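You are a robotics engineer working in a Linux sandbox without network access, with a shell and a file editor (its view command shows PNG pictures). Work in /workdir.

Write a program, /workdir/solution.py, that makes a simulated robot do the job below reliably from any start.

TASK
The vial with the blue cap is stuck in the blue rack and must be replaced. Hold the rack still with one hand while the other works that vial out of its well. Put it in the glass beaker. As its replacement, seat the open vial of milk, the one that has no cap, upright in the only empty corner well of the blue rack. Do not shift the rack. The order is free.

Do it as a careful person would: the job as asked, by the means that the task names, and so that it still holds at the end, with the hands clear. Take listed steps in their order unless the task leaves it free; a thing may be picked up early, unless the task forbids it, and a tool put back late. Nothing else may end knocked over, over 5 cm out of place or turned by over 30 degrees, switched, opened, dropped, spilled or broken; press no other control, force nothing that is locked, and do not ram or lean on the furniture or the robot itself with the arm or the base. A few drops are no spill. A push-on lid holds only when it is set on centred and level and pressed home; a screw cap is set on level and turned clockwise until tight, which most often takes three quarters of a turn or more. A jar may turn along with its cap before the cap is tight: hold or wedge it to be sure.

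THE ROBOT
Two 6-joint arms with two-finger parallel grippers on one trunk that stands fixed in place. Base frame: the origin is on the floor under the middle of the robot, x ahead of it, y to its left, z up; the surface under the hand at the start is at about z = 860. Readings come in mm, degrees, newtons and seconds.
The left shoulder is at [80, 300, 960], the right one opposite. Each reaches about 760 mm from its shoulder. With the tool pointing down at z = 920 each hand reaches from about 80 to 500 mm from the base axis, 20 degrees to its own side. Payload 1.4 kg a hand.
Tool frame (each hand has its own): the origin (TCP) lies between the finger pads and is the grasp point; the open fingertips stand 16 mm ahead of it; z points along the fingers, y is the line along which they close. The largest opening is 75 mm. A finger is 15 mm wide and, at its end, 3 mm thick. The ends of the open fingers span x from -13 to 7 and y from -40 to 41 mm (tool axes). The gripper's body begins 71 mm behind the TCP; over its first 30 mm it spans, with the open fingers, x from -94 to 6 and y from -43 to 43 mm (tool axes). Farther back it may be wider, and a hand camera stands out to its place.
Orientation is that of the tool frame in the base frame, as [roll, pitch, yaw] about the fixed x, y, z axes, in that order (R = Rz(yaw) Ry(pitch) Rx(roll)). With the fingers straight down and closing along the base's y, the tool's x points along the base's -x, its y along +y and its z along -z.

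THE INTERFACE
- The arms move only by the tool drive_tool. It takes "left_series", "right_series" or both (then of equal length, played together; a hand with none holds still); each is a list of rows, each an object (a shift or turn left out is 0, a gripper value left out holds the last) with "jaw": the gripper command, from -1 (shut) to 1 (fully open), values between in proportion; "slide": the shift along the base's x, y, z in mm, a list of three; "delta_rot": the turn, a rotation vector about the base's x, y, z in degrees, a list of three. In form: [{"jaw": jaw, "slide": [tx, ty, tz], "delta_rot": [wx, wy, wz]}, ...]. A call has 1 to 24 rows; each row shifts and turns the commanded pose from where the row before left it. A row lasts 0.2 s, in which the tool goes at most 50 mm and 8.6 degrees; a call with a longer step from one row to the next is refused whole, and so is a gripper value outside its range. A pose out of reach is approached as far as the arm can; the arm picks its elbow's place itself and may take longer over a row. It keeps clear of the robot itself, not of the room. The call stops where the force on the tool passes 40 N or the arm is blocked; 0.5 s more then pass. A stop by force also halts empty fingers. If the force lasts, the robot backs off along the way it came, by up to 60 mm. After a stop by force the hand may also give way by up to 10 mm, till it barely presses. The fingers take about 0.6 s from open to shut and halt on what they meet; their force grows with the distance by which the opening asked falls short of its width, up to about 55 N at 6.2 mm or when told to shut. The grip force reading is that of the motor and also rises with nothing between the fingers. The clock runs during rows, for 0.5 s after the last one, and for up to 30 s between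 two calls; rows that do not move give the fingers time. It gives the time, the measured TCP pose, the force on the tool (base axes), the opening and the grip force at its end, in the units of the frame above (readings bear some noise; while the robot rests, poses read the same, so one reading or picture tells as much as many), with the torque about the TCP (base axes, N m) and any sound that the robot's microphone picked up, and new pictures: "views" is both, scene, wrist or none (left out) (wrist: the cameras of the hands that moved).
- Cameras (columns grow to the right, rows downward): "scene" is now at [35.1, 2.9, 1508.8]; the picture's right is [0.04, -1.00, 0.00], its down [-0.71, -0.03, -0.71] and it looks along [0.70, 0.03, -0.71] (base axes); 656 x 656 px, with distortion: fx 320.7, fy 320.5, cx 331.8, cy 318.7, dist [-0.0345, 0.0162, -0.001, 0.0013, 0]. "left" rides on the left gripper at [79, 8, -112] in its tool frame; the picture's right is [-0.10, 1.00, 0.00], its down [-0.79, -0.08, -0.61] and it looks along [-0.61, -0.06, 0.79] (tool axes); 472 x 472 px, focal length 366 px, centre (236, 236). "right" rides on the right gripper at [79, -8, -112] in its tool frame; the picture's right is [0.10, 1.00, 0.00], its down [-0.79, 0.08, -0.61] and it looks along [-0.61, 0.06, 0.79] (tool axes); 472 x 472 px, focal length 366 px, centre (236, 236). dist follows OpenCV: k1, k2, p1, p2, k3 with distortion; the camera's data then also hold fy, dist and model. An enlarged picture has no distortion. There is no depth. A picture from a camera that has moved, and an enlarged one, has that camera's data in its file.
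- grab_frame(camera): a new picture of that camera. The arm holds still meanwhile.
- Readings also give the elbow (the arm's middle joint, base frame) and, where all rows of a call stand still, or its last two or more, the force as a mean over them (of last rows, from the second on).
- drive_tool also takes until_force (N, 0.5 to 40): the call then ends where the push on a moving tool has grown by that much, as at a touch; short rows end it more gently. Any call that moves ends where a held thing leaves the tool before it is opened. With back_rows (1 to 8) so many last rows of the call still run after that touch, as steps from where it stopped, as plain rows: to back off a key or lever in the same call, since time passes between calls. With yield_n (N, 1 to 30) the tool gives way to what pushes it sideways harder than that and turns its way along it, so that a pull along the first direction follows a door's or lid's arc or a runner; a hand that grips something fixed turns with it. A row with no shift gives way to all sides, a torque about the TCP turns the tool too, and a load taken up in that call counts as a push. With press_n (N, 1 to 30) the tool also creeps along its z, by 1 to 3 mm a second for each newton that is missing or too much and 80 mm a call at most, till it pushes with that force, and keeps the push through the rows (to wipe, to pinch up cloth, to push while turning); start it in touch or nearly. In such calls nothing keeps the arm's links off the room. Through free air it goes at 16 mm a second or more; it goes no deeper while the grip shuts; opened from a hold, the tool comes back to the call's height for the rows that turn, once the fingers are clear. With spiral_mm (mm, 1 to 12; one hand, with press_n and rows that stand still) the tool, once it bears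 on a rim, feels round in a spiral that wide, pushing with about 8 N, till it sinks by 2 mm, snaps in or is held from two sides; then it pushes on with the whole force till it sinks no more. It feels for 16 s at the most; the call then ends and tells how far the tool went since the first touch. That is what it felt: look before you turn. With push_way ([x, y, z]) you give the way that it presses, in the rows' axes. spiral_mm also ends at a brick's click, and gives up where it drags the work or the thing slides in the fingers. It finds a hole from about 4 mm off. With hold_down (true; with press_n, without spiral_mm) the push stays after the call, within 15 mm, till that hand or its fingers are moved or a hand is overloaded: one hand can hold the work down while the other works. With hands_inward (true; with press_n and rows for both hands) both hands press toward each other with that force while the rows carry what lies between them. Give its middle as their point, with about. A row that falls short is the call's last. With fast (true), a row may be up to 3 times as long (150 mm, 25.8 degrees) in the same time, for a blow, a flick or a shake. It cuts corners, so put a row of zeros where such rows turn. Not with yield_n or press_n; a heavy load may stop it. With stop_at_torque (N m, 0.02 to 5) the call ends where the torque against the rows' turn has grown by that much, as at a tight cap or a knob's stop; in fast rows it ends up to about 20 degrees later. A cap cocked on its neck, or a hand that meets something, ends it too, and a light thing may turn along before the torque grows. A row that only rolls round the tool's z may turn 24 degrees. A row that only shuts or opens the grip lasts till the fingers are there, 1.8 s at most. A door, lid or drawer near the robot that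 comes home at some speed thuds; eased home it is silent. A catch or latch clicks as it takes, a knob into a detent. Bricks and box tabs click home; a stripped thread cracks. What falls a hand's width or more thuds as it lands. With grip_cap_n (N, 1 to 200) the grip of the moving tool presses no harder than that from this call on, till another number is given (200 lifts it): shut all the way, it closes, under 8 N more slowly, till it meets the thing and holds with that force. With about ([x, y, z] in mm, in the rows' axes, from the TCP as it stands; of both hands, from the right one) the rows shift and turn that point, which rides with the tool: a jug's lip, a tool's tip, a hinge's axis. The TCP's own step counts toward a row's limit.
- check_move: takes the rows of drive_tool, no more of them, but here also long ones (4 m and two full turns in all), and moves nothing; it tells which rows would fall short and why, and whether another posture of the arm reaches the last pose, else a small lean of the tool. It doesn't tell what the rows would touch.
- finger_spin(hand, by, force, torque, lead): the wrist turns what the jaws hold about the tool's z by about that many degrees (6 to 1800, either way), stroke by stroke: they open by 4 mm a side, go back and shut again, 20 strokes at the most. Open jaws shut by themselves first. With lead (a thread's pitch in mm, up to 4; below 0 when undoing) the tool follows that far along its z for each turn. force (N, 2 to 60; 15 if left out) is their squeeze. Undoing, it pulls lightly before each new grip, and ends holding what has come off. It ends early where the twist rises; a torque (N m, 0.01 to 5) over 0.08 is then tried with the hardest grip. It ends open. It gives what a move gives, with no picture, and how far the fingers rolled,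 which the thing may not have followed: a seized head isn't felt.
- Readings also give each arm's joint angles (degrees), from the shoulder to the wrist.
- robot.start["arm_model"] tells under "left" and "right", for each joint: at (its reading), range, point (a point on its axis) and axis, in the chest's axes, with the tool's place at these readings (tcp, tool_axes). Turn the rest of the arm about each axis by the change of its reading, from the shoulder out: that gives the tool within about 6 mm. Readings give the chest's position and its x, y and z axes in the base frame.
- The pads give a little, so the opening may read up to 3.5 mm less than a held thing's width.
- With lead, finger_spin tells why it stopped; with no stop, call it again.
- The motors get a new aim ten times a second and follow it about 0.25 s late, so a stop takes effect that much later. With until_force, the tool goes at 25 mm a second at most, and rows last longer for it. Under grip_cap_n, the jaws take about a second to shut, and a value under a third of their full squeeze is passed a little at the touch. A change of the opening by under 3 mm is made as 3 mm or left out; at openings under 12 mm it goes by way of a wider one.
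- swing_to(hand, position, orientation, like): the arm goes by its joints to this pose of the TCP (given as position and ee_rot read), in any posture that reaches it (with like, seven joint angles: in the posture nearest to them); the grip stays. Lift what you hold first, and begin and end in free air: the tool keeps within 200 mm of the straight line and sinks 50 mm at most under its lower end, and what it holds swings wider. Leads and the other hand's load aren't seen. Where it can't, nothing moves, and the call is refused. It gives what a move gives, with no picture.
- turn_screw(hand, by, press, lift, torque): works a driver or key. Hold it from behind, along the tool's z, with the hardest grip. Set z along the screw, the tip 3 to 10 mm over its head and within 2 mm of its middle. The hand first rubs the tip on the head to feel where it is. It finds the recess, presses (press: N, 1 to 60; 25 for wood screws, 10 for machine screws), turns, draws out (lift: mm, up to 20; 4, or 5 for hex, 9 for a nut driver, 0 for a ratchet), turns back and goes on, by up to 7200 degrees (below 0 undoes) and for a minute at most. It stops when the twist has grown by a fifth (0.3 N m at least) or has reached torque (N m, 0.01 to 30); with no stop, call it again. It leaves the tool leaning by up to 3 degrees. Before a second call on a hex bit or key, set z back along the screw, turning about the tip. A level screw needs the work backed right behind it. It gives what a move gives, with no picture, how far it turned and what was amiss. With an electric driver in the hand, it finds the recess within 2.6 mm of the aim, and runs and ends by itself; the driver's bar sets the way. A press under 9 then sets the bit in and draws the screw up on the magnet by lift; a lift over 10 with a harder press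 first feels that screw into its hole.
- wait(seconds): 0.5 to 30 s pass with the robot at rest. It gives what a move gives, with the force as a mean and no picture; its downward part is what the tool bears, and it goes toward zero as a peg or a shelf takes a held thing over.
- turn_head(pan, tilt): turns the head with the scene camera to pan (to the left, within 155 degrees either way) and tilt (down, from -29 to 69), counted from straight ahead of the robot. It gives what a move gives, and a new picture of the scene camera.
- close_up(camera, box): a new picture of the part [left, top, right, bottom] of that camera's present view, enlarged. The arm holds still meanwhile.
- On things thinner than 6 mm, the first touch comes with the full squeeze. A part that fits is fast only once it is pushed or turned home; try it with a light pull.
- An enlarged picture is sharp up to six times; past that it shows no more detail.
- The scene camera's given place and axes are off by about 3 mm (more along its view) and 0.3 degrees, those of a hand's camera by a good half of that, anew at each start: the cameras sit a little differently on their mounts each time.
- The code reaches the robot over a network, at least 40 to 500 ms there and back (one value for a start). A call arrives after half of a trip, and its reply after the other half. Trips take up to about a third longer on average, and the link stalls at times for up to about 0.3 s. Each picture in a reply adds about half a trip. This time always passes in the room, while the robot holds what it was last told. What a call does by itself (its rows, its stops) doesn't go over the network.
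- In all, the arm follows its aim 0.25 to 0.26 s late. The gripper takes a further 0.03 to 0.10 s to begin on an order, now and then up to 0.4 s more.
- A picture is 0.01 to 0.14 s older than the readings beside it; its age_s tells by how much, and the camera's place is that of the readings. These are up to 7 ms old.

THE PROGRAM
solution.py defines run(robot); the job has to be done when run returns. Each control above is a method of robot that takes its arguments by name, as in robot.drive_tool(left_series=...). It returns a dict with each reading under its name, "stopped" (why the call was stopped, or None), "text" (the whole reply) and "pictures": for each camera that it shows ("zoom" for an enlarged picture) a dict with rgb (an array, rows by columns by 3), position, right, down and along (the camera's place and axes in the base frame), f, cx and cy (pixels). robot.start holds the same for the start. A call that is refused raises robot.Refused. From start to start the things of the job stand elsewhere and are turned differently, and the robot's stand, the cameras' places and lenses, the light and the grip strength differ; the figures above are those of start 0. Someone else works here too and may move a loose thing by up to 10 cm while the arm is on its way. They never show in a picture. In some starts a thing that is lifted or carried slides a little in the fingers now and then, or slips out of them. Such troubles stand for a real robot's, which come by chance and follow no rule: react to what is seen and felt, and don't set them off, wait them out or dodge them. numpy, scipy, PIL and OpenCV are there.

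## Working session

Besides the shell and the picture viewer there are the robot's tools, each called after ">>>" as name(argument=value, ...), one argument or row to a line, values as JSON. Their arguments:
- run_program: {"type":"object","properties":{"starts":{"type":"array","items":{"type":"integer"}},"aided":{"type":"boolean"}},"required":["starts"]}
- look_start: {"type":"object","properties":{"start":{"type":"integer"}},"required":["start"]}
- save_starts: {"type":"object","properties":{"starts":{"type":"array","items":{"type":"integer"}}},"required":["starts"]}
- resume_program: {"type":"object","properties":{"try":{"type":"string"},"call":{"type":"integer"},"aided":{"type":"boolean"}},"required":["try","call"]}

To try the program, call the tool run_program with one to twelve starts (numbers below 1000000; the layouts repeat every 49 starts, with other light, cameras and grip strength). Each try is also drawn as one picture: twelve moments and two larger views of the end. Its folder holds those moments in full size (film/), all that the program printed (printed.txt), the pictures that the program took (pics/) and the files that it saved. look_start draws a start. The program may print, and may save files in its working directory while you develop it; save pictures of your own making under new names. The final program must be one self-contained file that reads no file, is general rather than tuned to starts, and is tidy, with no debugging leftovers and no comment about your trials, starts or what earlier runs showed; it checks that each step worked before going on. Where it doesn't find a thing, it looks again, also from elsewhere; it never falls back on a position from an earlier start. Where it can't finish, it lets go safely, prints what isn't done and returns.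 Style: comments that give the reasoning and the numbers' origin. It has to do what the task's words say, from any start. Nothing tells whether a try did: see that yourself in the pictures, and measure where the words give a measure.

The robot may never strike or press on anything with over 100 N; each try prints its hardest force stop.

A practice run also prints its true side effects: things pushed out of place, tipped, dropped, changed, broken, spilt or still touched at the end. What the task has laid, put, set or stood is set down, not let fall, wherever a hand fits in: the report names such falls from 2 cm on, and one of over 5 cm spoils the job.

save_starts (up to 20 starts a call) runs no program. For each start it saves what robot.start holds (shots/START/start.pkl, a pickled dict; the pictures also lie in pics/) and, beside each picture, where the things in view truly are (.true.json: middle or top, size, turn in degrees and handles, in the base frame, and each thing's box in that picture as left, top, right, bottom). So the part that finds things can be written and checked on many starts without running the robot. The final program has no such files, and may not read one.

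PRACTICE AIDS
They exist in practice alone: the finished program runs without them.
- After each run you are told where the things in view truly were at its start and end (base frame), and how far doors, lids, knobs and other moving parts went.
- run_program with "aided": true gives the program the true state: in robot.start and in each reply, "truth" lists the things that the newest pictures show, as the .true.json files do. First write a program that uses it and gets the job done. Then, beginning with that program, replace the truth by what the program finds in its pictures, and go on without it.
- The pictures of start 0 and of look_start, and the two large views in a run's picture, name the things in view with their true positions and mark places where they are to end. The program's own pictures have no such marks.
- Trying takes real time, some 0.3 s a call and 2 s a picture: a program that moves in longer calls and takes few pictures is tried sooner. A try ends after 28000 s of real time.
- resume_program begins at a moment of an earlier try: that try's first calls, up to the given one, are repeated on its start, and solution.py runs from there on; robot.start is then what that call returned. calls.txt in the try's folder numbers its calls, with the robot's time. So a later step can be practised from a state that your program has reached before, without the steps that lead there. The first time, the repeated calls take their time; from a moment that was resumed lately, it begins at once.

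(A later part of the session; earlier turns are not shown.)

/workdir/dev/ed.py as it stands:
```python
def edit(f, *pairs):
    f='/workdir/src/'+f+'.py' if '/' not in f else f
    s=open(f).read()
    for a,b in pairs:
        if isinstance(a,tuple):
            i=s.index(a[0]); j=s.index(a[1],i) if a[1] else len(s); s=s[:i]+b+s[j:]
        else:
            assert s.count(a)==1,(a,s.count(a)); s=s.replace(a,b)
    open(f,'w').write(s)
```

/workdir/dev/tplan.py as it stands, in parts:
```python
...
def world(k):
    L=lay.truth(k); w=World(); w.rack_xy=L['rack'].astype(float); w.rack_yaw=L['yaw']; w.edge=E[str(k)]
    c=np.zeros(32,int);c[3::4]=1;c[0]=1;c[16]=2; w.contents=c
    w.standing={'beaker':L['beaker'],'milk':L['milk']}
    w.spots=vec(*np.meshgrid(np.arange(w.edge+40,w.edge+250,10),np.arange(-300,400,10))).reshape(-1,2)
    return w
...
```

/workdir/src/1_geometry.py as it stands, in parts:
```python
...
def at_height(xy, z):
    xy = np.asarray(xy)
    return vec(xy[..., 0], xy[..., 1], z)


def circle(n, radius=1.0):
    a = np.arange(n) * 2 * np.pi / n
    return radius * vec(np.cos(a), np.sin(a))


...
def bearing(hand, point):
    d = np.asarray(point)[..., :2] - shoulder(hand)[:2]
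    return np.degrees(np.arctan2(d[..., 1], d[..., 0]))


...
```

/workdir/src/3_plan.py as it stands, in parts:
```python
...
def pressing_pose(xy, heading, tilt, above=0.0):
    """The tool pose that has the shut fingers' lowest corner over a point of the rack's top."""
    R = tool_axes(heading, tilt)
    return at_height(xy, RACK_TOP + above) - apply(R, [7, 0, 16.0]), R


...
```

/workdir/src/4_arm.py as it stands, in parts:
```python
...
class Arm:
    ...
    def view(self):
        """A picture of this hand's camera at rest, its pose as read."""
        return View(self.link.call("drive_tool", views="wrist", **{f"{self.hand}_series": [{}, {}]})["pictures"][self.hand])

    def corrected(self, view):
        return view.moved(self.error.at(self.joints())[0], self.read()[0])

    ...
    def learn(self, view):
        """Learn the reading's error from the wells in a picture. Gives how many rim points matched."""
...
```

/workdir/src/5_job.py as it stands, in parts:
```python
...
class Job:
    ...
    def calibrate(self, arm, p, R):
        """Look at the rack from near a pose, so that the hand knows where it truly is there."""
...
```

```bash
cd /workdir; cat src/4_arm.py
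```

```text
# ---------------------------------------------------------------------------------------------
# Moving. Poses passed to an Arm are true ones; it turns them into what its motors should read.
# ---------------------------------------------------------------------------------------------
class Trouble(Exception):
    """A step did not work out, but may after a fresh look."""


class Hopeless(Exception):
    """There is no way to go on."""


# A vial in the hand: which one, and its bottom and axis in tool axes.
Load = namedtuple("Load", "vial bottom axis")


class Link:
    """The robot, and its newest readings."""

    def __init__(self, robot):
        self.robot, self.readings = robot, robot.start

    def call(self, control, **arguments):
        try:
            reply = getattr(self.robot, control)(**arguments)
        except self.robot.Refused as refusal:
            raise Trouble(f"{control} was refused: {refusal}") from refusal
        if "left_position" in reply:
            self.readings = reply
        return reply

    def close_up(self, camera, middle, half):
        box = [int(v) for v in (*(middle - half), *(middle + half))]
        return View(self.call("close_up", camera=camera, box=box)["pictures"]["zoom"])


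class ReadingError:
    """How an arm's true tool pose differs from the one read, learnt from looks at the rack.

    A Gaussian process: each joint is off by some degrees throughout, by a little more that changes
    with the posture, and by its play; the rack's own place, from the head camera, is off as well.
    """
    JOINT_PARTS = ((2.0, np.inf), (0.35, 30.0), (0.08, 1.5))    # degrees off; degrees of joint travel it lasts for
    RACK_PART = np.diag([5.0, 5.0, 3.0, 0.2, 0.2, 0.4]) ** 2

    def __init__(self, hand):
        self.hand, self.looks = hand, []

    def covariance(self, first, second):
        (joints_a, slopes_a), (joints_b, slopes_b) = first, second
        apart = length(joints_a - joints_b)
        return sum(size**2 * np.exp(-0.5 * (apart / span) ** 2) for size, span in self.JOINT_PARTS) * slopes_a @ slopes_b.T + self.RACK_PART

    def add(self, joints, information, evidence):
        # Neighbouring rim points err together, so that about a dozen count as one.
        values, vectors = np.linalg.eigh(information)
        scale = np.sqrt(np.maximum(values, 1e-9))
        self.looks.append(((joints, jacobian(self.hand, joints)), (vectors * scale).T / 3.5, vectors.T @ evidence / scale / 3.5))
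        self.gram = np.linalg.inv(np.eye(6 * len(self.looks)) + np.block(
            [[A @ self.covariance(a, b) @ B.T for b, B, _ in self.looks] for a, A, _ in self.looks]))

    def at(self, joints):
        """The shift and turn from the read pose to the true one, and their covariance."""
        here = (joints, jacobian(self.hand, joints))
        spread = self.covariance(here, here)
        if not self.looks:
            return np.zeros(6), spread
        cross = np.hstack([self.covariance(here, b) @ B.T for b, B, _ in self.looks])
        return cross @ self.gram @ np.concatenate([y for _, _, y in self.looks]), spread - cross @ self.gram @ cross.T


class Arm:
    def __init__(self, link, hand, world):
        self.link, self.hand, self.world = link, hand, world
        self.error = ReadingError(hand)
        self.aim = self.read()      # the commanded pose, from which the robot counts each row
        self.gap = FULL_GAP         # the commanded opening
        self.load = None
        self.partner = None         # the other arm
        view, (p, R) = View(link.readings["pictures"][hand]), self.aim
        self.camera = view.placed((view.position - p) @ R, R.T @ view.axes)     # in tool axes

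    def reading(self, name):
        return self.link.readings[f"{self.hand}_{name}"]

    def read(self):
        return np.array(self.reading("position"), float), Rotation.from_euler("xyz", self.reading("ee_rot"), degrees=True).as_matrix()

    def joints(self, pose=None):
        return joints_for(self.hand, *(pose or self.read()))[0]

    def pose(self):
        p, R = self.read()
        error = self.error.at(self.joints())[0]
        return p + error[:3], from_rotvec(error[3:]) @ R

    def as_read(self, p, R):
        """What the motors read when the tool truly has this pose."""
        pose = p, R
        for _ in range(3):
            error = self.error.at(self.joints(pose))[0]
            pose = p - error[:3], from_rotvec(-error[3:]) @ R
        return pose

    def reach_lost(self):
        """How much nearer the motors take the arm to be to full stretch than it truly is."""
        return joints_for(self.hand, *self.pose())[1] - joints_for(self.hand, *self.read())[1]

    def within_reach(self, p, R):
        """A command that is out of reach would fall short by an unknown amount, so shorten it here."""
        joints = self.joints((p, R))
        joints += max(0.0, 6 - joints[2]) * np.array([0, -0.5, 1, -0.5, 0, 0])      # a bend that keeps the arm's line
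        return pose_at(self.hand, np.clip(joints, JOINT_LOW - 6, JOINT_HIGH + 6))

    def drive(self, poses, gap=None, rest=0, **options):
        """Command a row to each pose, then some that stand still."""
        rows, aims = [], [self.aim]
        for pose in poses:
            p, R = self.within_reach(*pose)
            slide, spin = p - aims[-1][0], to_rotvec(R @ aims[-1][1].T)
            parts = int(max(length(slide) / 48, length(spin) / 8.4)) + 1
            for _ in range(parts):
                rows.append({"slide": (slide / parts).tolist(), "delta_rot": (spin / parts).tolist()})
                aims.append((aims[-1][0] + slide / parts, from_rotvec(spin / parts) @ aims[-1][1]))
        rows += [{} for _ in range(max(rest, 1 - len(rows)))]
        if gap is not None:
            self.gap, rows[0]["jaw"] = gap, float(2 * gap / FULL_GAP - 1)
        for first in range(0, len(rows), 24):
            reply = self.link.call("drive_tool", **{f"{self.hand}_series": rows[first:first + 24]}, **options)
            if reply["stopped"]:
                self.aim = self.read()
                break
        else:
            self.aim = aims[-1]
        if self.load and self.reading("finger_gap") < WIDTH[self.load.vial] - 12:
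            self.load = None
        if reply["stopped"]:
            raise Trouble(f"the {self.hand} hand was stopped: {reply['stopped']}")

    def shift(self, slide, spin=(0, 0, 0), pace=1.0, **options):
        """Move the command by a step, at a pace in mm a row."""
        rows = min(22, max(3, int(np.ceil(max(length(slide), 2.5 * length(spin)) / pace))))
        p, R = self.aim
        self.drive([(p + s * np.asarray(slide), from_rotvec(s * np.asarray(spin)) @ R) for s in np.arange(1, rows + 1) / rows], **options)

    def lag(self):
        """How far the hand is from its command."""
        return self.read()[0] - self.aim[0]

    def slacken(self):
        """Command the pose that the hand has, so that it neither presses nor jumps on letting go."""
        self.shift(self.lag() - 3 * UP, to_rotvec(self.read()[1] @ self.aim[1].T), pace=6)

    def miss(self, p, R):
        now_p, now_R = self.pose()
        return p - now_p, to_rotvec(R @ now_R.T)

    def settle(self, p, R, within=1.5, tries=5):
        """Creep onto a pose. The joints stick and then overshoot, so ask for part of each miss."""
        for _ in range(tries):
            slide, spin = self.miss(p, R)
            if length(slide) < within and length(spin) < within:
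                break
            self.shift(0.65 * slide, 0.65 * spin, pace=max(1.0, length(slide) / 8))
        return length(self.miss(p, R)[0])

    def push(self, point, force, rows=10, **options):
        """Wind the joints up by what each gives under a force at a point, so that the hand stays put.

        Commanding the point itself into a surface would mostly bend the soft wrist and slide the tip.
        """
        joints, slopes = self.joints(self.aim), jacobian(self.hand, self.joints())
        at_point = slopes[:3] + np.cross(np.radians(slopes[3:].T), point - self.pose()[0]).T
        wind = np.degrees(np.degrees(force @ at_point) / 1000 / JOINT_STIFFNESS)
        # A hand that trails its command by some 90 mm counts as blocked, and the push is dropped.
        wind *= min(1, 70 / length(pose_at(self.hand, joints + wind)[0] - self.read()[0]))
        self.drive([pose_at(self.hand, joints + s * wind) for s in np.arange(1, rows + 1) / rows], **options)

    def balls(self, joints):
        centres, radii = arm_balls(self.hand, joints, max(self.gap, self.reading("finger_gap")))
        if self.load:
            p, R = pose_at(self.hand, joints)
            vial = p[..., None, :] + (self.load.bottom + np.array([[14.0], [45.0]]) * self.load.axis) @ np.swapaxes(R, -1, -2)
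            centres, radii = np.concatenate([centres, vial], -2), np.append(radii, [VIAL_R + 1] * 2)
        return centres, radii

    def clearance(self, joints):
        """How far the arm would be, at these joint angles, from the things and from the other arm."""
        (ours, our_radii), (theirs, their_radii) = self.balls(joints), self.partner.balls(self.partner.joints(self.partner.pose()))
        apart = (length(ours[..., None, :] - theirs) - our_radii[:, None] - their_radii).min((-1, -2))
        return np.minimum(self.world.clearance(ours, our_radii), apart - 10)

    def path(self, p, R):
        """Joint angles that swing to a pose, in an arch as high as it takes to pass over things."""
        start, end = self.joints(self.pose()), self.joints((p, R))
        far = max(length(p - self.pose()[0]) / (24 if self.load else 36), np.abs(end - start).max() / 6)
        share = (1 - np.cos(np.pi * np.linspace(0, 1, int(1.5 * far) + 4))) / 2
        paths = [start + np.outer(share, end - start) + np.outer(arch * np.sqrt(np.sin(np.pi * share).clip(0)), [0, -1, 0, 0.6, 0, 0])
                 for arch in (0, 2, 4, 7, 11, 16)]
        clear = [self.clearance(path) for path in paths]
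        wanted = np.minimum(14, clear[0][0] + share * (clear[0][-1] - clear[0][0]) + 40 * share * (1 - share))
        return paths[np.argmax([min(0, (c - wanted).min() + 1) for c in clear])], share

    def travel(self, p, R, gap=None):
        path, share = self.path(p, R)
        poses = [self.as_read(*pose_at(self.hand, joints)) for joints in path]
        # Begin from the present command rather than the reading, or the first row would jerk.
        slide, spin = self.aim[0] - poses[0][0], to_rotvec(self.aim[1] @ poses[0][1].T)
        self.drive([(q + s * slide, from_rotvec(s * spin) @ Q) for (q, Q), s in zip(poses, 1 - share)][1:], gap=gap)

    def lookouts(self, p, R, points, worth, skip=()):
        """Poses near a given one and above everything, from which the camera sees some points, best first.

        Worth rates a pose by which of the points it shows and by the sine of how steeply it sees them.
        """
        back, up, tilt, swerve = grid((20, 50, 80, 120, 180), (20, 55, 90), (15, 25, 35, 45, 52), (-25, 0, 25)).reshape(-1, 4).T
        heading = np.degrees(np.arctan2(R[1, 2], R[0, 2]))
        q, Q = p + turn(2, heading)[:, 0] * -back[:, None] + up[:, None] * UP, tool_axes(heading + swerve, tilt)
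        joints, slack = joints_for(self.hand, q, Q)
        sight = points - (q + Q @ self.camera.position)[:, None]
        x, y, z = np.moveaxis(sight @ Q @ self.camera.axes, -1, 0)
        shown = (np.abs(x) < 0.55 * z) & (y > -0.55 * z) & (y < 0.1 * z)      # the fingers fill the rest
        shown &= ~self.world.hidden(q + Q @ self.camera.position, points, skip)
        if self.load:
            vial = self.load.bottom + np.outer([0, 25, 50], self.load.axis) - self.camera.position
            ways = sight @ Q / length(sight)[..., None]
            shown &= length(np.cross(ways[..., None, :], vial)).min(-1) > VIAL_R + 4
        score = worth(shown, -sight[..., 2] / length(sight)) - length(joints - self.joints((p, R)))
        centres, radii = self.balls(joints)
        score -= 1000 * ((slack < 12) | (self.clearance(joints) < 18) | ((centres[..., 2] - radii).min(1) < CAP_TOP))
        return [(q[k], Q[k]) for k in np.argsort(-score)[[0, 4, 12]]]

    def view(self):
        """A picture of this hand's camera at rest, its pose as read."""
        return View(self.link.call("drive_tool", views="wrist", **{f"{self.hand}_series": [{}, {}]})["pictures"][self.hand])

    def corrected(self, view):
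        return view.moved(self.error.at(self.joints())[0], self.read()[0])

    def held(self):
        """The bottom and the axis of the vial in the hand, in the base frame."""
        p, R = self.pose()
        return p + R @ self.load.bottom, R @ self.load.axis

    def grip(self):
        """How the vial sits in the hand, in the planner's terms."""
        _, bottom, axis = self.load
        return Grip(np.degrees(np.arctan2(-axis[0], -axis[2])), bottom @ np.cross([0, 1, 0], axis), -bottom @ axis)

    def inspect_load(self):
        """Measure in a close-up how the vial sits in the fingers: it may have slid."""
        (vial, bottom, axis), (p, R) = self.load, self.pose()
        radius, height, angle, _ = edge_points(vial)
        pixels = self.camera.pixels(on_vial(self.camera.position, bottom[None], axis, radius + 10, height - 10 * (height < 7), angle)[0])
        half = min(np.ptp(pixels, axis=0).max(), len(self.camera.rgb)) / 2
        middle = np.clip((pixels.min(0) + pixels.max(0)) / 2, half, len(self.camera.rgb) - half)
        bottom, axis, clarity = fit_vial(self.corrected(self.link.close_up(self.hand, middle, half)), vial, *self.held(), 6, 6)
        if clarity > CLEAR:
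            self.load = Load(vial, (bottom - p) @ R, axis @ R)

    def learn(self, view):
        """Learn the reading's error from the wells in a picture. Gives how many rim points matched."""
        pivot, joints = self.read()[0], self.joints()
        expected, spread = self.error.at(joints)
        expecting, prior = view.moved(expected, pivot), np.linalg.inv(9 * spread)
        guesses = [np.zeros(6)]
        if np.trace(spread[:3, :3]) > 5**2:
            guesses += rack_guesses(expecting, self.world, pivot + expected[:3])
        fits = [fit_rack(expecting, self.world, pivot + expected[:3], guess, prior) for guess in guesses]
        step, information, evidence, matched = max(fits, key=lambda fit: fit[3])
        if matched < 30 or step @ prior @ step > 9:
            return 0
        self.error.add(joints, information, evidence + information @ expected)
        return matched
```

```bash
cd /workdir; cat src/1_geometry.py src/3_plan.py
```

```text
"""Swap the stuck blue-capped vial in the blue rack for the open vial of milk.

The head camera finds the things. The arms' readings are off by millimetres and degrees, so each
hand learns its own error by looking at the rack's grid of wells, and looks again at whatever it is
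about to touch. A small planner picks hands and finger angles that reach and stay clear; where one
hand cannot reach both ends of a trip, the vial is stood on the bench for the other hand to take.
Lengths are in mm and angles in degrees, in the base frame, unless said otherwise.
"""
import contextlib
import copy
from collections import namedtuple

import cv2
import numpy as np
from scipy.ndimage import uniform_filter1d
from scipy.spatial.transform import Rotation

# ---------------------------------------------------------------------------------------------
# The things. Sizes are measured on the things themselves; where they stand is always looked up.
# ---------------------------------------------------------------------------------------------
BENCH = 860.0                       # height of the bench top, as the task gives it
RACK_TOP, WELL_FLOOR = BENCH + 81, BENCH + 25
RACK_HALF = np.array([194.0, 99.0])
PEG_TOP = RACK_TOP + 5              # stacking pegs at the corners and the middle of the long sides
PEGS = np.array([[u, v] for u in (-183, 0, 183) for v in (-89, 89)], float)
FEET = np.array([[u, v] for u in (-186, -156, -20, 20, 156, 186) for v in (-86, 86)], float)   # their ends
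PITCH, WELL_R, CHAMFER = 46.0, 19.0, 1.5
WELLS = np.array([[(i - 3.5) * PITCH, (j - 1.5) * PITCH] for i in range(8) for j in range(4)])
CORNERS = (0, 3, 28, 31)            # indices into WELLS
EMPTY, WHITE, BLUE, MILK = range(4)  # what a well holds
VIAL_R, VIAL_H = 17.5, 76.0
CAP_R, CAP_H, CAPPED_H = 21.0, 14.0, 80.0
CAP_TOP = WELL_FLOOR + CAPPED_H
WIDTH = {"blue": 2 * CAP_R, "milk": 2 * VIAL_R}     # of the two vials, where they are gripped
BEAKER_R, BEAKER_RIM, BEAKER_FLOOR = 35.0, BENCH + 95, BENCH + 3

# ---------------------------------------------------------------------------------------------
# The arms: link lengths from robot.start["arm_model"], outlines from the task and the cameras.
# Joints here are: swing, shoulder (0 = up), elbow (0 = straight), wrist pitch, wrist yaw, roll.
# ---------------------------------------------------------------------------------------------
SIDE = {"left": 1, "right": -1}
OTHER = {"left": "right", "right": "left"}
SHOULDER_OUT, UPPER_ARM, FOREARM, WRIST = 20.0, 264.0, 252.2, 74.0
WRIST_TO_TCP = np.array([43.9, 0.0, 166.4])     # tool axes
JOINT_LOW = np.array([-140, -80, 0, -66, -80, -110.0])   # the stops, less 8 degrees to spare
JOINT_HIGH = np.array([140, 110, 150, 94, 80, 110.0])
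JOINT_STIFFNESS = np.array([80, 80, 80, 10, 10, 10.0])   # N m per radian, measured
CAMERA = np.array([79.0, 0.0, -112.0])          # a hand's camera in tool axes, as the task gives it
FULL_GAP = 75.0
UP = np.array([0.0, 0.0, 1.0])

# Balls (x, y, z, radius) that cover the hand, in tool axes. A finger's y counts from its pad.
FINGER_BALLS = np.array([[6, 2, 15, 1], [-4.5, 1.5, 14.5, 1.5], [6, 3.3, 9, 1], [6, 4.3, 4, 1], [6, 5.2, -1, 1],
                         [6, 6.2, -6, 1], [-17, 3, 0, 3], [3, 4.5, -12, 4], [2, 5, -20, 5], [-33, 5, -20, 5],
                         [-1, 8, -38, 8], [-52, 8, -42, 8], [-5, 12, -58, 12], [-45, 12, -58, 12],
                         [-85, 12, -58, 12]], float)
BODY_BALLS = np.array([[x, y, -77, 13] for x in (-7, -44, -81) for y in (-40, 0, 40)]
                      + [[-44, 0, z, 30] for z in (-110, -140, -170)] + [[-100, 0, -166, 32]]
                      + [[50, 0, -123, 6], [87, 0, -122, 14]], float)      # ends with the camera
ARM_BALL_R = 38.0


def turn(axis, degrees):
    """Rotation matrices about base axis 0, 1 or 2, for any array of angles."""
    a = np.radians(degrees)
    R = np.zeros(np.shape(a) + (3, 3))
    i, j = (axis + 1) % 3, (axis + 2) % 3
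    R[..., axis, axis] = 1
    R[..., i, i] = R[..., j, j] = np.cos(a)
    R[..., j, i], R[..., i, j] = np.sin(a), -np.sin(a)
    return R


def from_rotvec(degrees):
    return Rotation.from_rotvec(degrees, degrees=True).as_matrix()


def to_rotvec(R):
    return Rotation.from_matrix(R).as_rotvec(degrees=True)


def vec(*parts):
    """Stack scalars or arrays into vectors along a new last axis."""
    return np.stack(np.broadcast_arrays(*parts), -1).astype(float)


def apply(R, v):
    return (R @ np.asarray(v)[..., None])[..., 0]


def length(v):
    return np.sqrt((np.asarray(v) ** 2).sum(-1))


def at_height(xy, z):
    xy = np.asarray(xy)
    return vec(xy[..., 0], xy[..., 1], z)


def circle(n, radius=1.0):
    a = np.arange(n) * 2 * np.pi / n
    return radius * vec(np.cos(a), np.sin(a))


def tool_axes(heading, tilt):
    """Fingers tilted from straight down toward a heading, closing along a level line."""
    return turn(2, heading) @ turn(1, 180.0 - np.asarray(tilt))


def shoulder(hand):
    return np.array([60.0, 300.0 * SIDE[hand], 960.0])


def bearing(hand, point):
    d = np.asarray(point)[..., :2] - shoulder(hand)[:2]
    return np.degrees(np.arctan2(d[..., 1], d[..., 0]))


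def joints_for(hand, p, R):
    """Joint angles for tool poses, and how many mm of reach are left (below 0: out of reach)."""
    wrist = p - apply(R, WRIST_TO_TCP) - shoulder(hand)
    swing = np.degrees(np.arctan2(wrist[..., 1], wrist[..., 0]))
    local = turn(2, -swing) @ R
    pitch = np.arctan2(local[..., 0, 2], local[..., 2, 2]) % (2 * np.pi)
    yaw = np.degrees(np.arcsin(np.clip(local[..., 1, 2], -1, 1)))
    roll = np.degrees(np.arctan2(local[..., 1, 0], local[..., 1, 1]))
    out = length(wrist[..., :2]) - SHOULDER_OUT - WRIST * np.sin(pitch)
    up = wrist[..., 2] - WRIST * np.cos(pitch)
    span = np.hypot(out, up)
    elbow = np.arccos(np.clip((span**2 - UPPER_ARM**2 - FOREARM**2) / (2 * UPPER_ARM * FOREARM), -1, 1))
    lift = np.arctan2(out, up) - np.arctan2(FOREARM * np.sin(elbow), UPPER_ARM + FOREARM * np.cos(elbow))
    joints = vec(swing, np.degrees(lift), np.degrees(elbow), np.degrees(pitch - lift - elbow), yaw, roll)
    spare = np.minimum(joints - JOINT_LOW, JOINT_HIGH - joints)[..., [0, 1, 3, 4, 5]].min(-1)
    slack = UPPER_ARM + FOREARM - span
    return joints, np.where(spare < 0, np.minimum(slack, spare), slack)


def chain(hand, joints):
    """Elbow, wrist pitch joint, TCP and tool axes for joint angles."""
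    swing, lift, elbow, pitch, yaw, roll = np.moveaxis(joints, -1, 0)
    plane = turn(2, swing)
    points = [shoulder(hand) + SHOULDER_OUT * plane[..., 0]]
    for link, angle in ((UPPER_ARM, lift), (FOREARM, lift + elbow), (WRIST, lift + elbow + pitch)):
        R = plane @ turn(1, angle)
        points.append(points[-1] + link * R[..., 2])
    R = R @ turn(0, -yaw) @ turn(2, roll)
    return points[1], points[2], points[3] + apply(R, WRIST_TO_TCP), R


def pose_at(hand, joints):
    return chain(hand, joints)[2:]


def jacobian(hand, joints):
    """Shift (mm) and turn (degrees) of the tool for one degree at each joint."""
    p, R = pose_at(hand, joints)
    moved, turned = pose_at(hand, joints + 0.01 * np.eye(6))
    return np.hstack([moved - p, to_rotvec(turned @ R.T)]).T / 0.01


def arm_balls(hand, joints, gap):
    """Centres and radii of the balls that cover fingers, hand, camera and forearm."""
    elbow, wrist, p, R = chain(hand, joints)
    finger = FINGER_BALLS + [0, gap / 2, 0, 0]
    balls = np.vstack([finger, finger * [1, -1, 1, 1], BODY_BALLS])
    balls[-1, 1] = 8 * SIDE[hand]
    arm = np.stack([wrist + share * (elbow - wrist) for share in (0, 0.25, 0.5)], -2)
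    centres = p[..., None, :] + balls[:, :3] @ np.swapaxes(R, -1, -2)
    return np.concatenate([centres, arm], -2), np.append(balls[:, 3], [ARM_BALL_R] * 3)


def tip_depth(tilt):
    """How far the fingers' lowest corner hangs below the TCP."""
    return 16 * np.cos(np.radians(tilt)) + 7 * np.sin(np.radians(tilt))


# ---------------------------------------------------------------------------------------------
# Planning: which hand, at what angle, by way of which place on the bench.
# ---------------------------------------------------------------------------------------------
CARRY_HEIGHT = CAP_TOP + 16         # of a carried vial's bottom: over the caps and the beaker
REACH_SLACK = 4.0                   # kept in hand, since a stretched arm sags and reads wrong
OPEN_GAP = 64.0                     # 11 mm a side round a cap, and narrow beside the other hand
FALLS = (4, 9, 14, 16, 18, 22, 28, 35, 42)      # heights over the floor at which the fingers may let go
RELEASE_GAP = {"blue": 45.0, "milk": 41.0}      # barely open in the beaker, or the fingers would wedge in its rim
SWERVES = np.array([-45, -30, -20, -10, 0, 10, 20, 30, 45.0])   # heading, off the arm's own plane
TILTS = np.r_[12:40:4, 40:56:2, 56:85:3.0]

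# A place where a vial can stand: its bottom's height there, the height of the rim round it, and
# how much sideways play there is for leaning the vial inside that rim.
Place = namedtuple("Place", "name xy floor mouth play")
# How a vial sits in the hand: fingers tilted against its axis, the axis that far ahead of the TCP,
# its bottom that far below it.
Grip = namedtuple("Grip", "tilt ahead below")
# One hand's trip with a vial; `fall` is how far above the floor the fingers will have to let go.
Trip = namedtuple("Trip", "hand grip source source_heading goal goal_heading fall cost")


def on_bench(name, xy):
    return Place(name, np.array(xy[:2]), BENCH, BENCH, 0.0)


class World:
    """What is known of the bench, and how far a hand would stay from it all."""

    def __init__(self):
        self.rack_xy, self.rack_yaw, self.contents = None, None, None
        self.edge, self.spots = None, None      # the bench's front edge; bare places on it
        self.standing = {}                      # where the beaker and vials on the bench stand
        self.setbacks = []                      # hand, point and heading of each visit that failed

    def from_rack(self, uv):
        return self.rack_xy + np.asarray(uv) @ turn(2, self.rack_yaw)[:2, :2].T

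    def to_rack(self, xy):
        return (np.asarray(xy)[..., :2] - self.rack_xy) @ turn(2, self.rack_yaw)[:2, :2]

    def off_rack(self, xy):
        d = np.abs(self.to_rack(xy)) - RACK_HALF
        return length(np.maximum(d, 0)) + np.minimum(d.max(-1), 0)

    def well(self, index):
        return Place(index, self.from_rack(WELLS[index]), WELL_FLOOR, RACK_TOP, 2.2)

    def beaker(self):
        return Place("beaker", self.standing["beaker"], BEAKER_FLOOR, BEAKER_RIM, 12.0)

    def clearance(self, centres, radii, skip=()):
        """Least gap between balls and the things, less 2 mm for the fingers and 4 for the rest."""
        posts = [(k, self.from_rack(WELLS[k]), CAP_R, CAP_TOP) for k in np.nonzero(self.contents)[0]]
        posts += [("peg", xy, 3.0, PEG_TOP) for xy in self.from_rack(PEGS)]
        posts += [(name, xy, BEAKER_R, BEAKER_RIM) if name == "beaker" else (name, xy, CAP_R, BENCH + CAPPED_H)
                  for name, xy in self.standing.items()]
        reserve = np.broadcast_to(radii + np.clip(radii / 2, 2, 4), centres.shape[:-1])
        gaps = centres[..., 2] - CAP_TOP - reserve
        low = gaps < 30
        xy, z = centres[low][:, :2], centres[low][:, 2]

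        def outside(sideways, above):
            return np.hypot(np.maximum(sideways, 0), np.maximum(above, 0)) + np.minimum(np.maximum(sideways, above), 0)

        nearest = np.minimum(z - BENCH, outside(self.off_rack(xy), z - RACK_TOP))
        for name, centre, radius, top in posts:
            sideways = np.hypot(xy[:, 0] - centre[0], xy[:, 1] - centre[1]) - radius
            if name == "beaker":                # a wall 2 mm thick: fingertips may dip inside
                nearest = np.minimum(nearest, outside(np.abs(sideways + 0.5) - 1, z - top))
            elif name not in skip:
                nearest = np.minimum(nearest, outside(sideways, z - top))
        gaps[low] = nearest - reserve[low]
        return np.minimum(gaps.min(-1), 30)

    def hidden(self, eyes, points, skip=()):
        """For each eye, which points lie behind the rack or a vial."""
        eyes = eyes[..., None, None, :]
        along = eyes + np.linspace(0.15, 0.85, 8)[:, None] * (points[:, None] - eyes)
        return self.clearance(along, np.zeros(1), skip) < 0

    def strain(self, hand, p, R, gap, skip=()):
        """A cost for tool poses: infinite if out of reach or touching, high if nearly so."""
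        joints, slack = joints_for(hand, p, R)
        cost = np.full(slack.shape, np.inf)
        ok = slack >= REACH_SLACK - 0.01
        clear = self.clearance(*arm_balls(hand, joints[ok], gap), skip)
        cost[ok] = np.where(clear < 0, np.inf, 25 * np.exp(-np.abs(clear) / 5) + 25 * np.exp(-slack[ok] / 12))
        return cost


def holding_pose(grip, bottom, heading, lean=0.0):
    """The tool pose that has the vial's bottom at a point, its top leaning back toward the hand."""
    offset = apply(turn(2, heading) @ turn(1, -np.asarray(lean)), vec(grip.ahead, 0, -np.asarray(grip.below)))
    return bottom - offset, tool_axes(heading, grip.tilt + lean)


def lean_needed(hand, grip, place, heading, z, lost=0.0):
    """The least lean that brings a vial over a place within reach, and the most that fits there."""
    depth = place.mouth - np.asarray(z, float)
    at_mouth = 12.0 if place.play else 0.0
    allowed = np.where(depth > 0, np.minimum(np.degrees(np.arctan(place.play / np.clip(depth, 1, VIAL_H))), at_mouth),
                       np.minimum(at_mouth - 0.5 * depth, 28))
    bottom = at_height(place.xy, z)
    lean = np.zeros(np.broadcast(grip.tilt, heading, z).shape)
    for _ in range(4):      # each degree of lean wins about 3.5 mm of reach
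        slack = joints_for(hand, *holding_pose(grip, bottom, heading, lean))[1]
        lean = np.clip(lean + (REACH_SLACK + 8 + lost - slack) / 3.5, 0, allowed)
    return lean


def backed_off(p, R, distance, slope=0.6):
    """A pose drawn back from a vial: along the fingers, but by no more than a share of the way back."""
    way = -R[..., 2] * [1, 1, 0]
    way = way * np.minimum(1, slope / np.maximum(length(way), 1e-6))[..., None]
    return p + np.asarray(distance)[..., None] * at_height(way, np.sqrt(1 - length(way) ** 2)), R


def visit_costs(world, hand, grips, place, falls, gap):
    """For each grip: the best cost, heading and fall for taking or leaving a vial at a place."""
    grip = Grip(*(np.asarray(g)[:, None, None] for g in grips))
    headings = bearing(hand, place.xy) + SWERVES
    heading, skip = headings[:, None], (place.name,)
    falls = np.array(falls, float)
    z = np.concatenate([place.floor + falls, [place.mouth - 12, place.mouth + 6] if place.play else [], [CARRY_HEIGHT]])
    lean = lean_needed(hand, grip, place, heading, z)
    p, R = holding_pose(grip, at_height(place.xy, z), heading, lean)
    n = len(falls)
    low = world.strain(hand, p[:, :, :n], R[:, :, :n], gap, skip)
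    way_out = world.strain(hand, *backed_off(p[:, :, :n], R[:, :, :n], 25.0), gap, skip)
    high = world.strain(hand, p[:, :, n:], R[:, :, n:], 2 * CAP_R, skip) + lean[:, :, n:] * np.where(z[n:] < place.mouth + 7, 1.0, 0.1)
    # A fall under 20 mm counts as setting down; beyond that it is only a last resort.
    drop = 0.4 * falls + 4 * (falls > 17) + 25 * (falls > 19)
    cost = low + way_out / 4 + lean[:, :, :n] + high.max(-1, keepdims=True) + drop + 0.12 * np.abs(SWERVES)[:, None]
    if not place.play:      # on the bench, the hand has only its camera's sight of the vial to go by
        outline = at_height(place.xy + circle(6, VIAL_R + 6), BENCH + 15)
        usable = np.isfinite(cost)
        cost[usable] += 90 * world.hidden((p + R @ CAMERA)[:, :, :n][usable], outline, skip).mean(-1)
    for tried_hand, xy, tried_heading in world.setbacks:
        cost += (tried_hand == hand and length(xy - place.xy) < 15) * (10 + 15 * (np.abs(heading - tried_heading) < 12))
    cost = cost.reshape(len(cost), -1)
    best = cost.argmin(1)
    return cost.min(1), headings[best // n], falls[best % n]


def grip_choices(vial):
    """Grips worth trying, each with a cost for being less sure than a deep, centred one."""
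    overlaps, height = ((12, 15), CAPPED_H) if vial == "blue" else ((15, 19, 23, 27), VIAL_H)
    tilt, extra, overlap = (g.ravel() for g in np.meshgrid(TILTS, (0, 4.0), overlaps))
    grips = Grip(tilt, 8 * np.sin(np.radians(tilt)) + extra, height - overlap + tip_depth(tilt))
    # Past 48 degrees the hand's camera no longer sees the vial's bottom and what is under it.
    return grips, extra + 0.6 * (max(overlaps) - overlap) + 3 * np.maximum(15 - overlap, 0) + 0.1 * np.abs(tilt - 30) + 0.7 * np.maximum(tilt - 48, 0)


def plan_routes(world, vial, source, goal, held=None):
    """All ways to bring a vial to its goal, cheapest first: one trip, or two by way of the bench.

    For a vial that is in a hand already, held is that hand and its grip, and there is no source.
    """
    def first(hand):
        if held:
            return Grip(*(np.array([g]) for g in held[1])), np.zeros(1), [None]
        cost, heading, _ = visit_costs(world, hand, grips, source, [0], OPEN_GAP)
        return grips, grip_cost + cost, heading

    def last(hand, some_grips):
        return visit_costs(world, hand, some_grips, goal, FALLS, RELEASE_GAP[vial])

    def best_trip(hand, some_grips, start, take, end, leave):
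        cost = take[0] + leave[0]
        k = cost.argmin()
        return Trip(hand, Grip(*(g[k] for g in some_grips)), start, take[1][k], end, leave[1][k], leave[2][k], cost[k])

    def shortlist(some_grips, cost, *more):
        """The best grip of each tilt, so that few need to be tried at the many bare places."""
        picks = [min(np.nonzero(some_grips.tilt == t)[0], key=cost.__getitem__) for t in np.unique(some_grips.tilt)]
        picks = np.array([k for k in picks if cost[k] < cost.min() + 25], int)
        return Grip(*(g[picks] for g in some_grips)), [np.asarray(c)[picks] for c in (cost, *more)]

    grips, grip_cost = grip_choices(vial)
    takes = {hand: first(hand) for hand in ([held[0]] if held else SIDE)}
    routes = [[best_trip(hand, some, source, take, goal, last(hand, some))] for hand, (some, *take) in takes.items()]
    if min(map(route_cost, routes)) > 70:       # a second trip never costs less than this
        givers = {hand: shortlist(*take) for hand, take in takes.items() if np.isfinite(take[1].min())}
        leaves = {hand: last(hand, grips) for hand in SIDE}
        takers = {hand: shortlist(grips, grip_cost + leave[0], *leave[1:]) for hand, leave in leaves.items() if np.isfinite(leave[0].min())}
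        for xy in free_spots(world, vial) if givers and takers else ():
            spot = on_bench(vial, xy)
            there = [best_trip(hand, some, source, take, spot, visit_costs(world, hand, some, spot, [0], WIDTH[vial] + 12))
                     for hand, (some, take) in givers.items()]
            onward = [best_trip(hand, some, spot, visit_costs(world, hand, some, spot, [0], OPEN_GAP), goal, leave)
                      for hand, (some, leave) in takers.items()]
            routes += [[trip, min(onward, key=lambda t: t.cost)] for trip in there]
    return sorted((r for r in routes if np.isfinite(route_cost(r))), key=route_cost)


def route_cost(route):
    return sum(trip.cost + 15 for trip in route)


def plan_put_down(world, vial, hand, grip):
    """The place on the bench, and the heading, at which a hand can best stand the vial it holds."""
    grips = Grip(*(np.array([g]) for g in grip))
    options = [(visit_costs(world, hand, grips, on_bench(vial, xy), [0], WIDTH[vial] + 12), xy) for xy in free_spots(world, vial)]
    (_, heading, _), xy = min(options, key=lambda option: option[0][0][0])
    return on_bench(vial, xy), heading[0]


def free_spots(world, vial):
    """Bare places with room round them, those best in reach of both hands first."""
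    spots = world.spots[world.off_rack(world.spots) > 45]
    for name, xy in world.standing.items():
        if name != vial:
            spots = spots[length(spots - xy) > (85 if name == "beaker" else 70)]
    stretch = np.maximum(*(length(spots - shoulder(hand)[:2]) for hand in SIDE))
    chosen = []
    for xy in spots[np.argsort(stretch)]:
        if all(length(xy - c) > 28 for c in chosen):
            chosen.append(xy)
    return chosen[:20]


def pressing_pose(xy, heading, tilt, above=0.0):
    """The tool pose that has the shut fingers' lowest corner over a point of the rack's top."""
    R = tool_axes(heading, tilt)
    return at_height(xy, RACK_TOP + above) - apply(R, [7, 0, 16.0]), R


def plan_hold(world, trip):
    """Where the other hand presses on the rack during a trip's pull: (cost, point, heading, tilt)."""
    hand = OTHER[trip.hand]
    # The flats between four wells, 24 mm across. Where the rack overhangs the bench's edge, a push
    # outside the feet that stand on the bench would tip it. Its middle is always safe: it stands.
    flats = world.from_rack([[i * PITCH, j * PITCH] for i in range(-3, 4) for j in (-1, 0, 1)])
    feet = world.from_rack(FEET)
    support = cv2.convexHull(np.vstack([feet[feet[:, 0] > world.edge + 4], world.rack_xy + circle(4, 3.0)]).astype(np.float32))
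    flats = flats[[cv2.pointPolygonTest(support, tuple(xy), True) > 0 for xy in flats]]
    k, swerve, tilt = (g.ravel() for g in np.meshgrid(np.arange(len(flats)), SWERVES, TILTS))
    xy = flats[k]
    heading = bearing(hand, xy) + swerve
    p, R = pressing_pose(xy, heading, tilt, 7.0)
    cost = world.strain(hand, p, R, 0.0) + world.strain(hand, p + 45 * UP, R, 0.0) / 2
    cost += 0.15 * tilt + 0.6 * np.maximum(tilt - 48, 0) + 0.2 * np.abs(swerve) + 0.06 * length(xy - trip.source.xy)
    picks = np.argsort(cost)[:min(400, np.isfinite(cost).sum())]
    if not len(picks):
        return np.inf, None, None, None

    z = np.array([WELL_FLOOR, WELL_FLOOR + 30, RACK_TOP, CARRY_HEIGHT])
    lean = lean_needed(trip.hand, trip.grip, trip.source, trip.source_heading, z)
    pull = holding_pose(trip.grip, at_height(trip.source.xy, z), trip.source_heading, lean)
    theirs, their_radii = arm_balls(trip.hand, joints_for(trip.hand, *pull)[0], OPEN_GAP)
    ours, our_radii = arm_balls(hand, joints_for(hand, p[picks], R[picks])[0], 0.0)
    apart = np.min([(length(ours[:, :, None] - balls) - our_radii[:, None] - their_radii).min((1, 2)) for balls in theirs], 0)
    cost = cost[picks] + np.where(apart < 15, np.inf, 90 * np.exp(-np.abs(apart) / 14))
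    best = picks[cost.argmin()]
    return cost.min(), xy[best], heading[best], tilt[best]
```

```bash
cd /workdir/dev; cat > e1.py <<'EOF'
from ed import edit
edit('5_job',("""        points = np.vstack([at_height(place.xy + circle(6, radius), z) for z in (low, high)])
""","""        if not arm.error.looks:
            self.calibrate(arm, *pressing_pose(self.world.rack_xy, bearing(arm.hand, self.world.rack_xy), 40, 30))
        points = np.vstack([at_height(place.xy + circle(6, radius), z) for z in (low, high)])
"""),("""            view = arm.view()
            arm.learn(view)
            yield arm.corrected(view)
""","""            yield arm.corrected(arm.view())
"""))
EOF
python e1.py; cd ..; cp dev/sol_dbg.py solution.py; cat solution.py; cat dev/chk.py; cat dev/tr.sh
```

```text
exec(open('/workdir/dev/dbg.py').read())
import sys,pickle,glob,numpy as np
np.set_printoptions(precision=0,suppress=True)
for d in sorted(glob.glob(f'/workdir/runs/{sys.argv[1]}_*')):
    S=pickle.load(open(d+'/shots.pkl','rb')); o=d.split('/')[-1].ljust(14)
    V=lambda s:[x for x in s['truth'] if x['name']=='spare vial']
    for who,vial,floor in(('put_in_be','blue',863),('seat','milk',885)):
        ss=[s for s in S if s['who']==who and s['load'] and V(s) and 'fit' not in s]
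        if ss:
            s=ss[-1]; v=min(V(s),key=lambda x:np.linalg.norm(x['mine']-s['pose'][0])); o+=' %s fall %2d t%d'%(vial,v['centre'][2]-38-floor,v['tilt'])
    last={}
    for s in S:
        for x in s['truth']:
            if x['name']=='lab beaker': last['beaker']=x
    fin=[s for s in S if s['n']>S[-1]['n']-4 and s['who'].startswith('head')]; vs={tuple(x['centre']):x for s in fin for x in V(s)}
    for x in vs.values(): o+=' | z%d t%d dB%d'%(x['centre'][2]-38,x['tilt'],np.linalg.norm(np.subtract(x['centre'],last['beaker']['centre'])[:2]))
    print(o)
#!/bin/bash
# tr.sh run from to : compact trace lines by call number
awk -v a=$2 -v b=$3 '{n=$1+0; if($1 ~ /^[0-9]+$/) cur=n; if(cur>=a && cur<=b) print}' /workdir/runs/$1/trace.txt | sed -E 's/ +/ /g; s/\[ /[/g; s/ \]/]/g; s/ sd .*//' | cut -c1-${4:-150}
```

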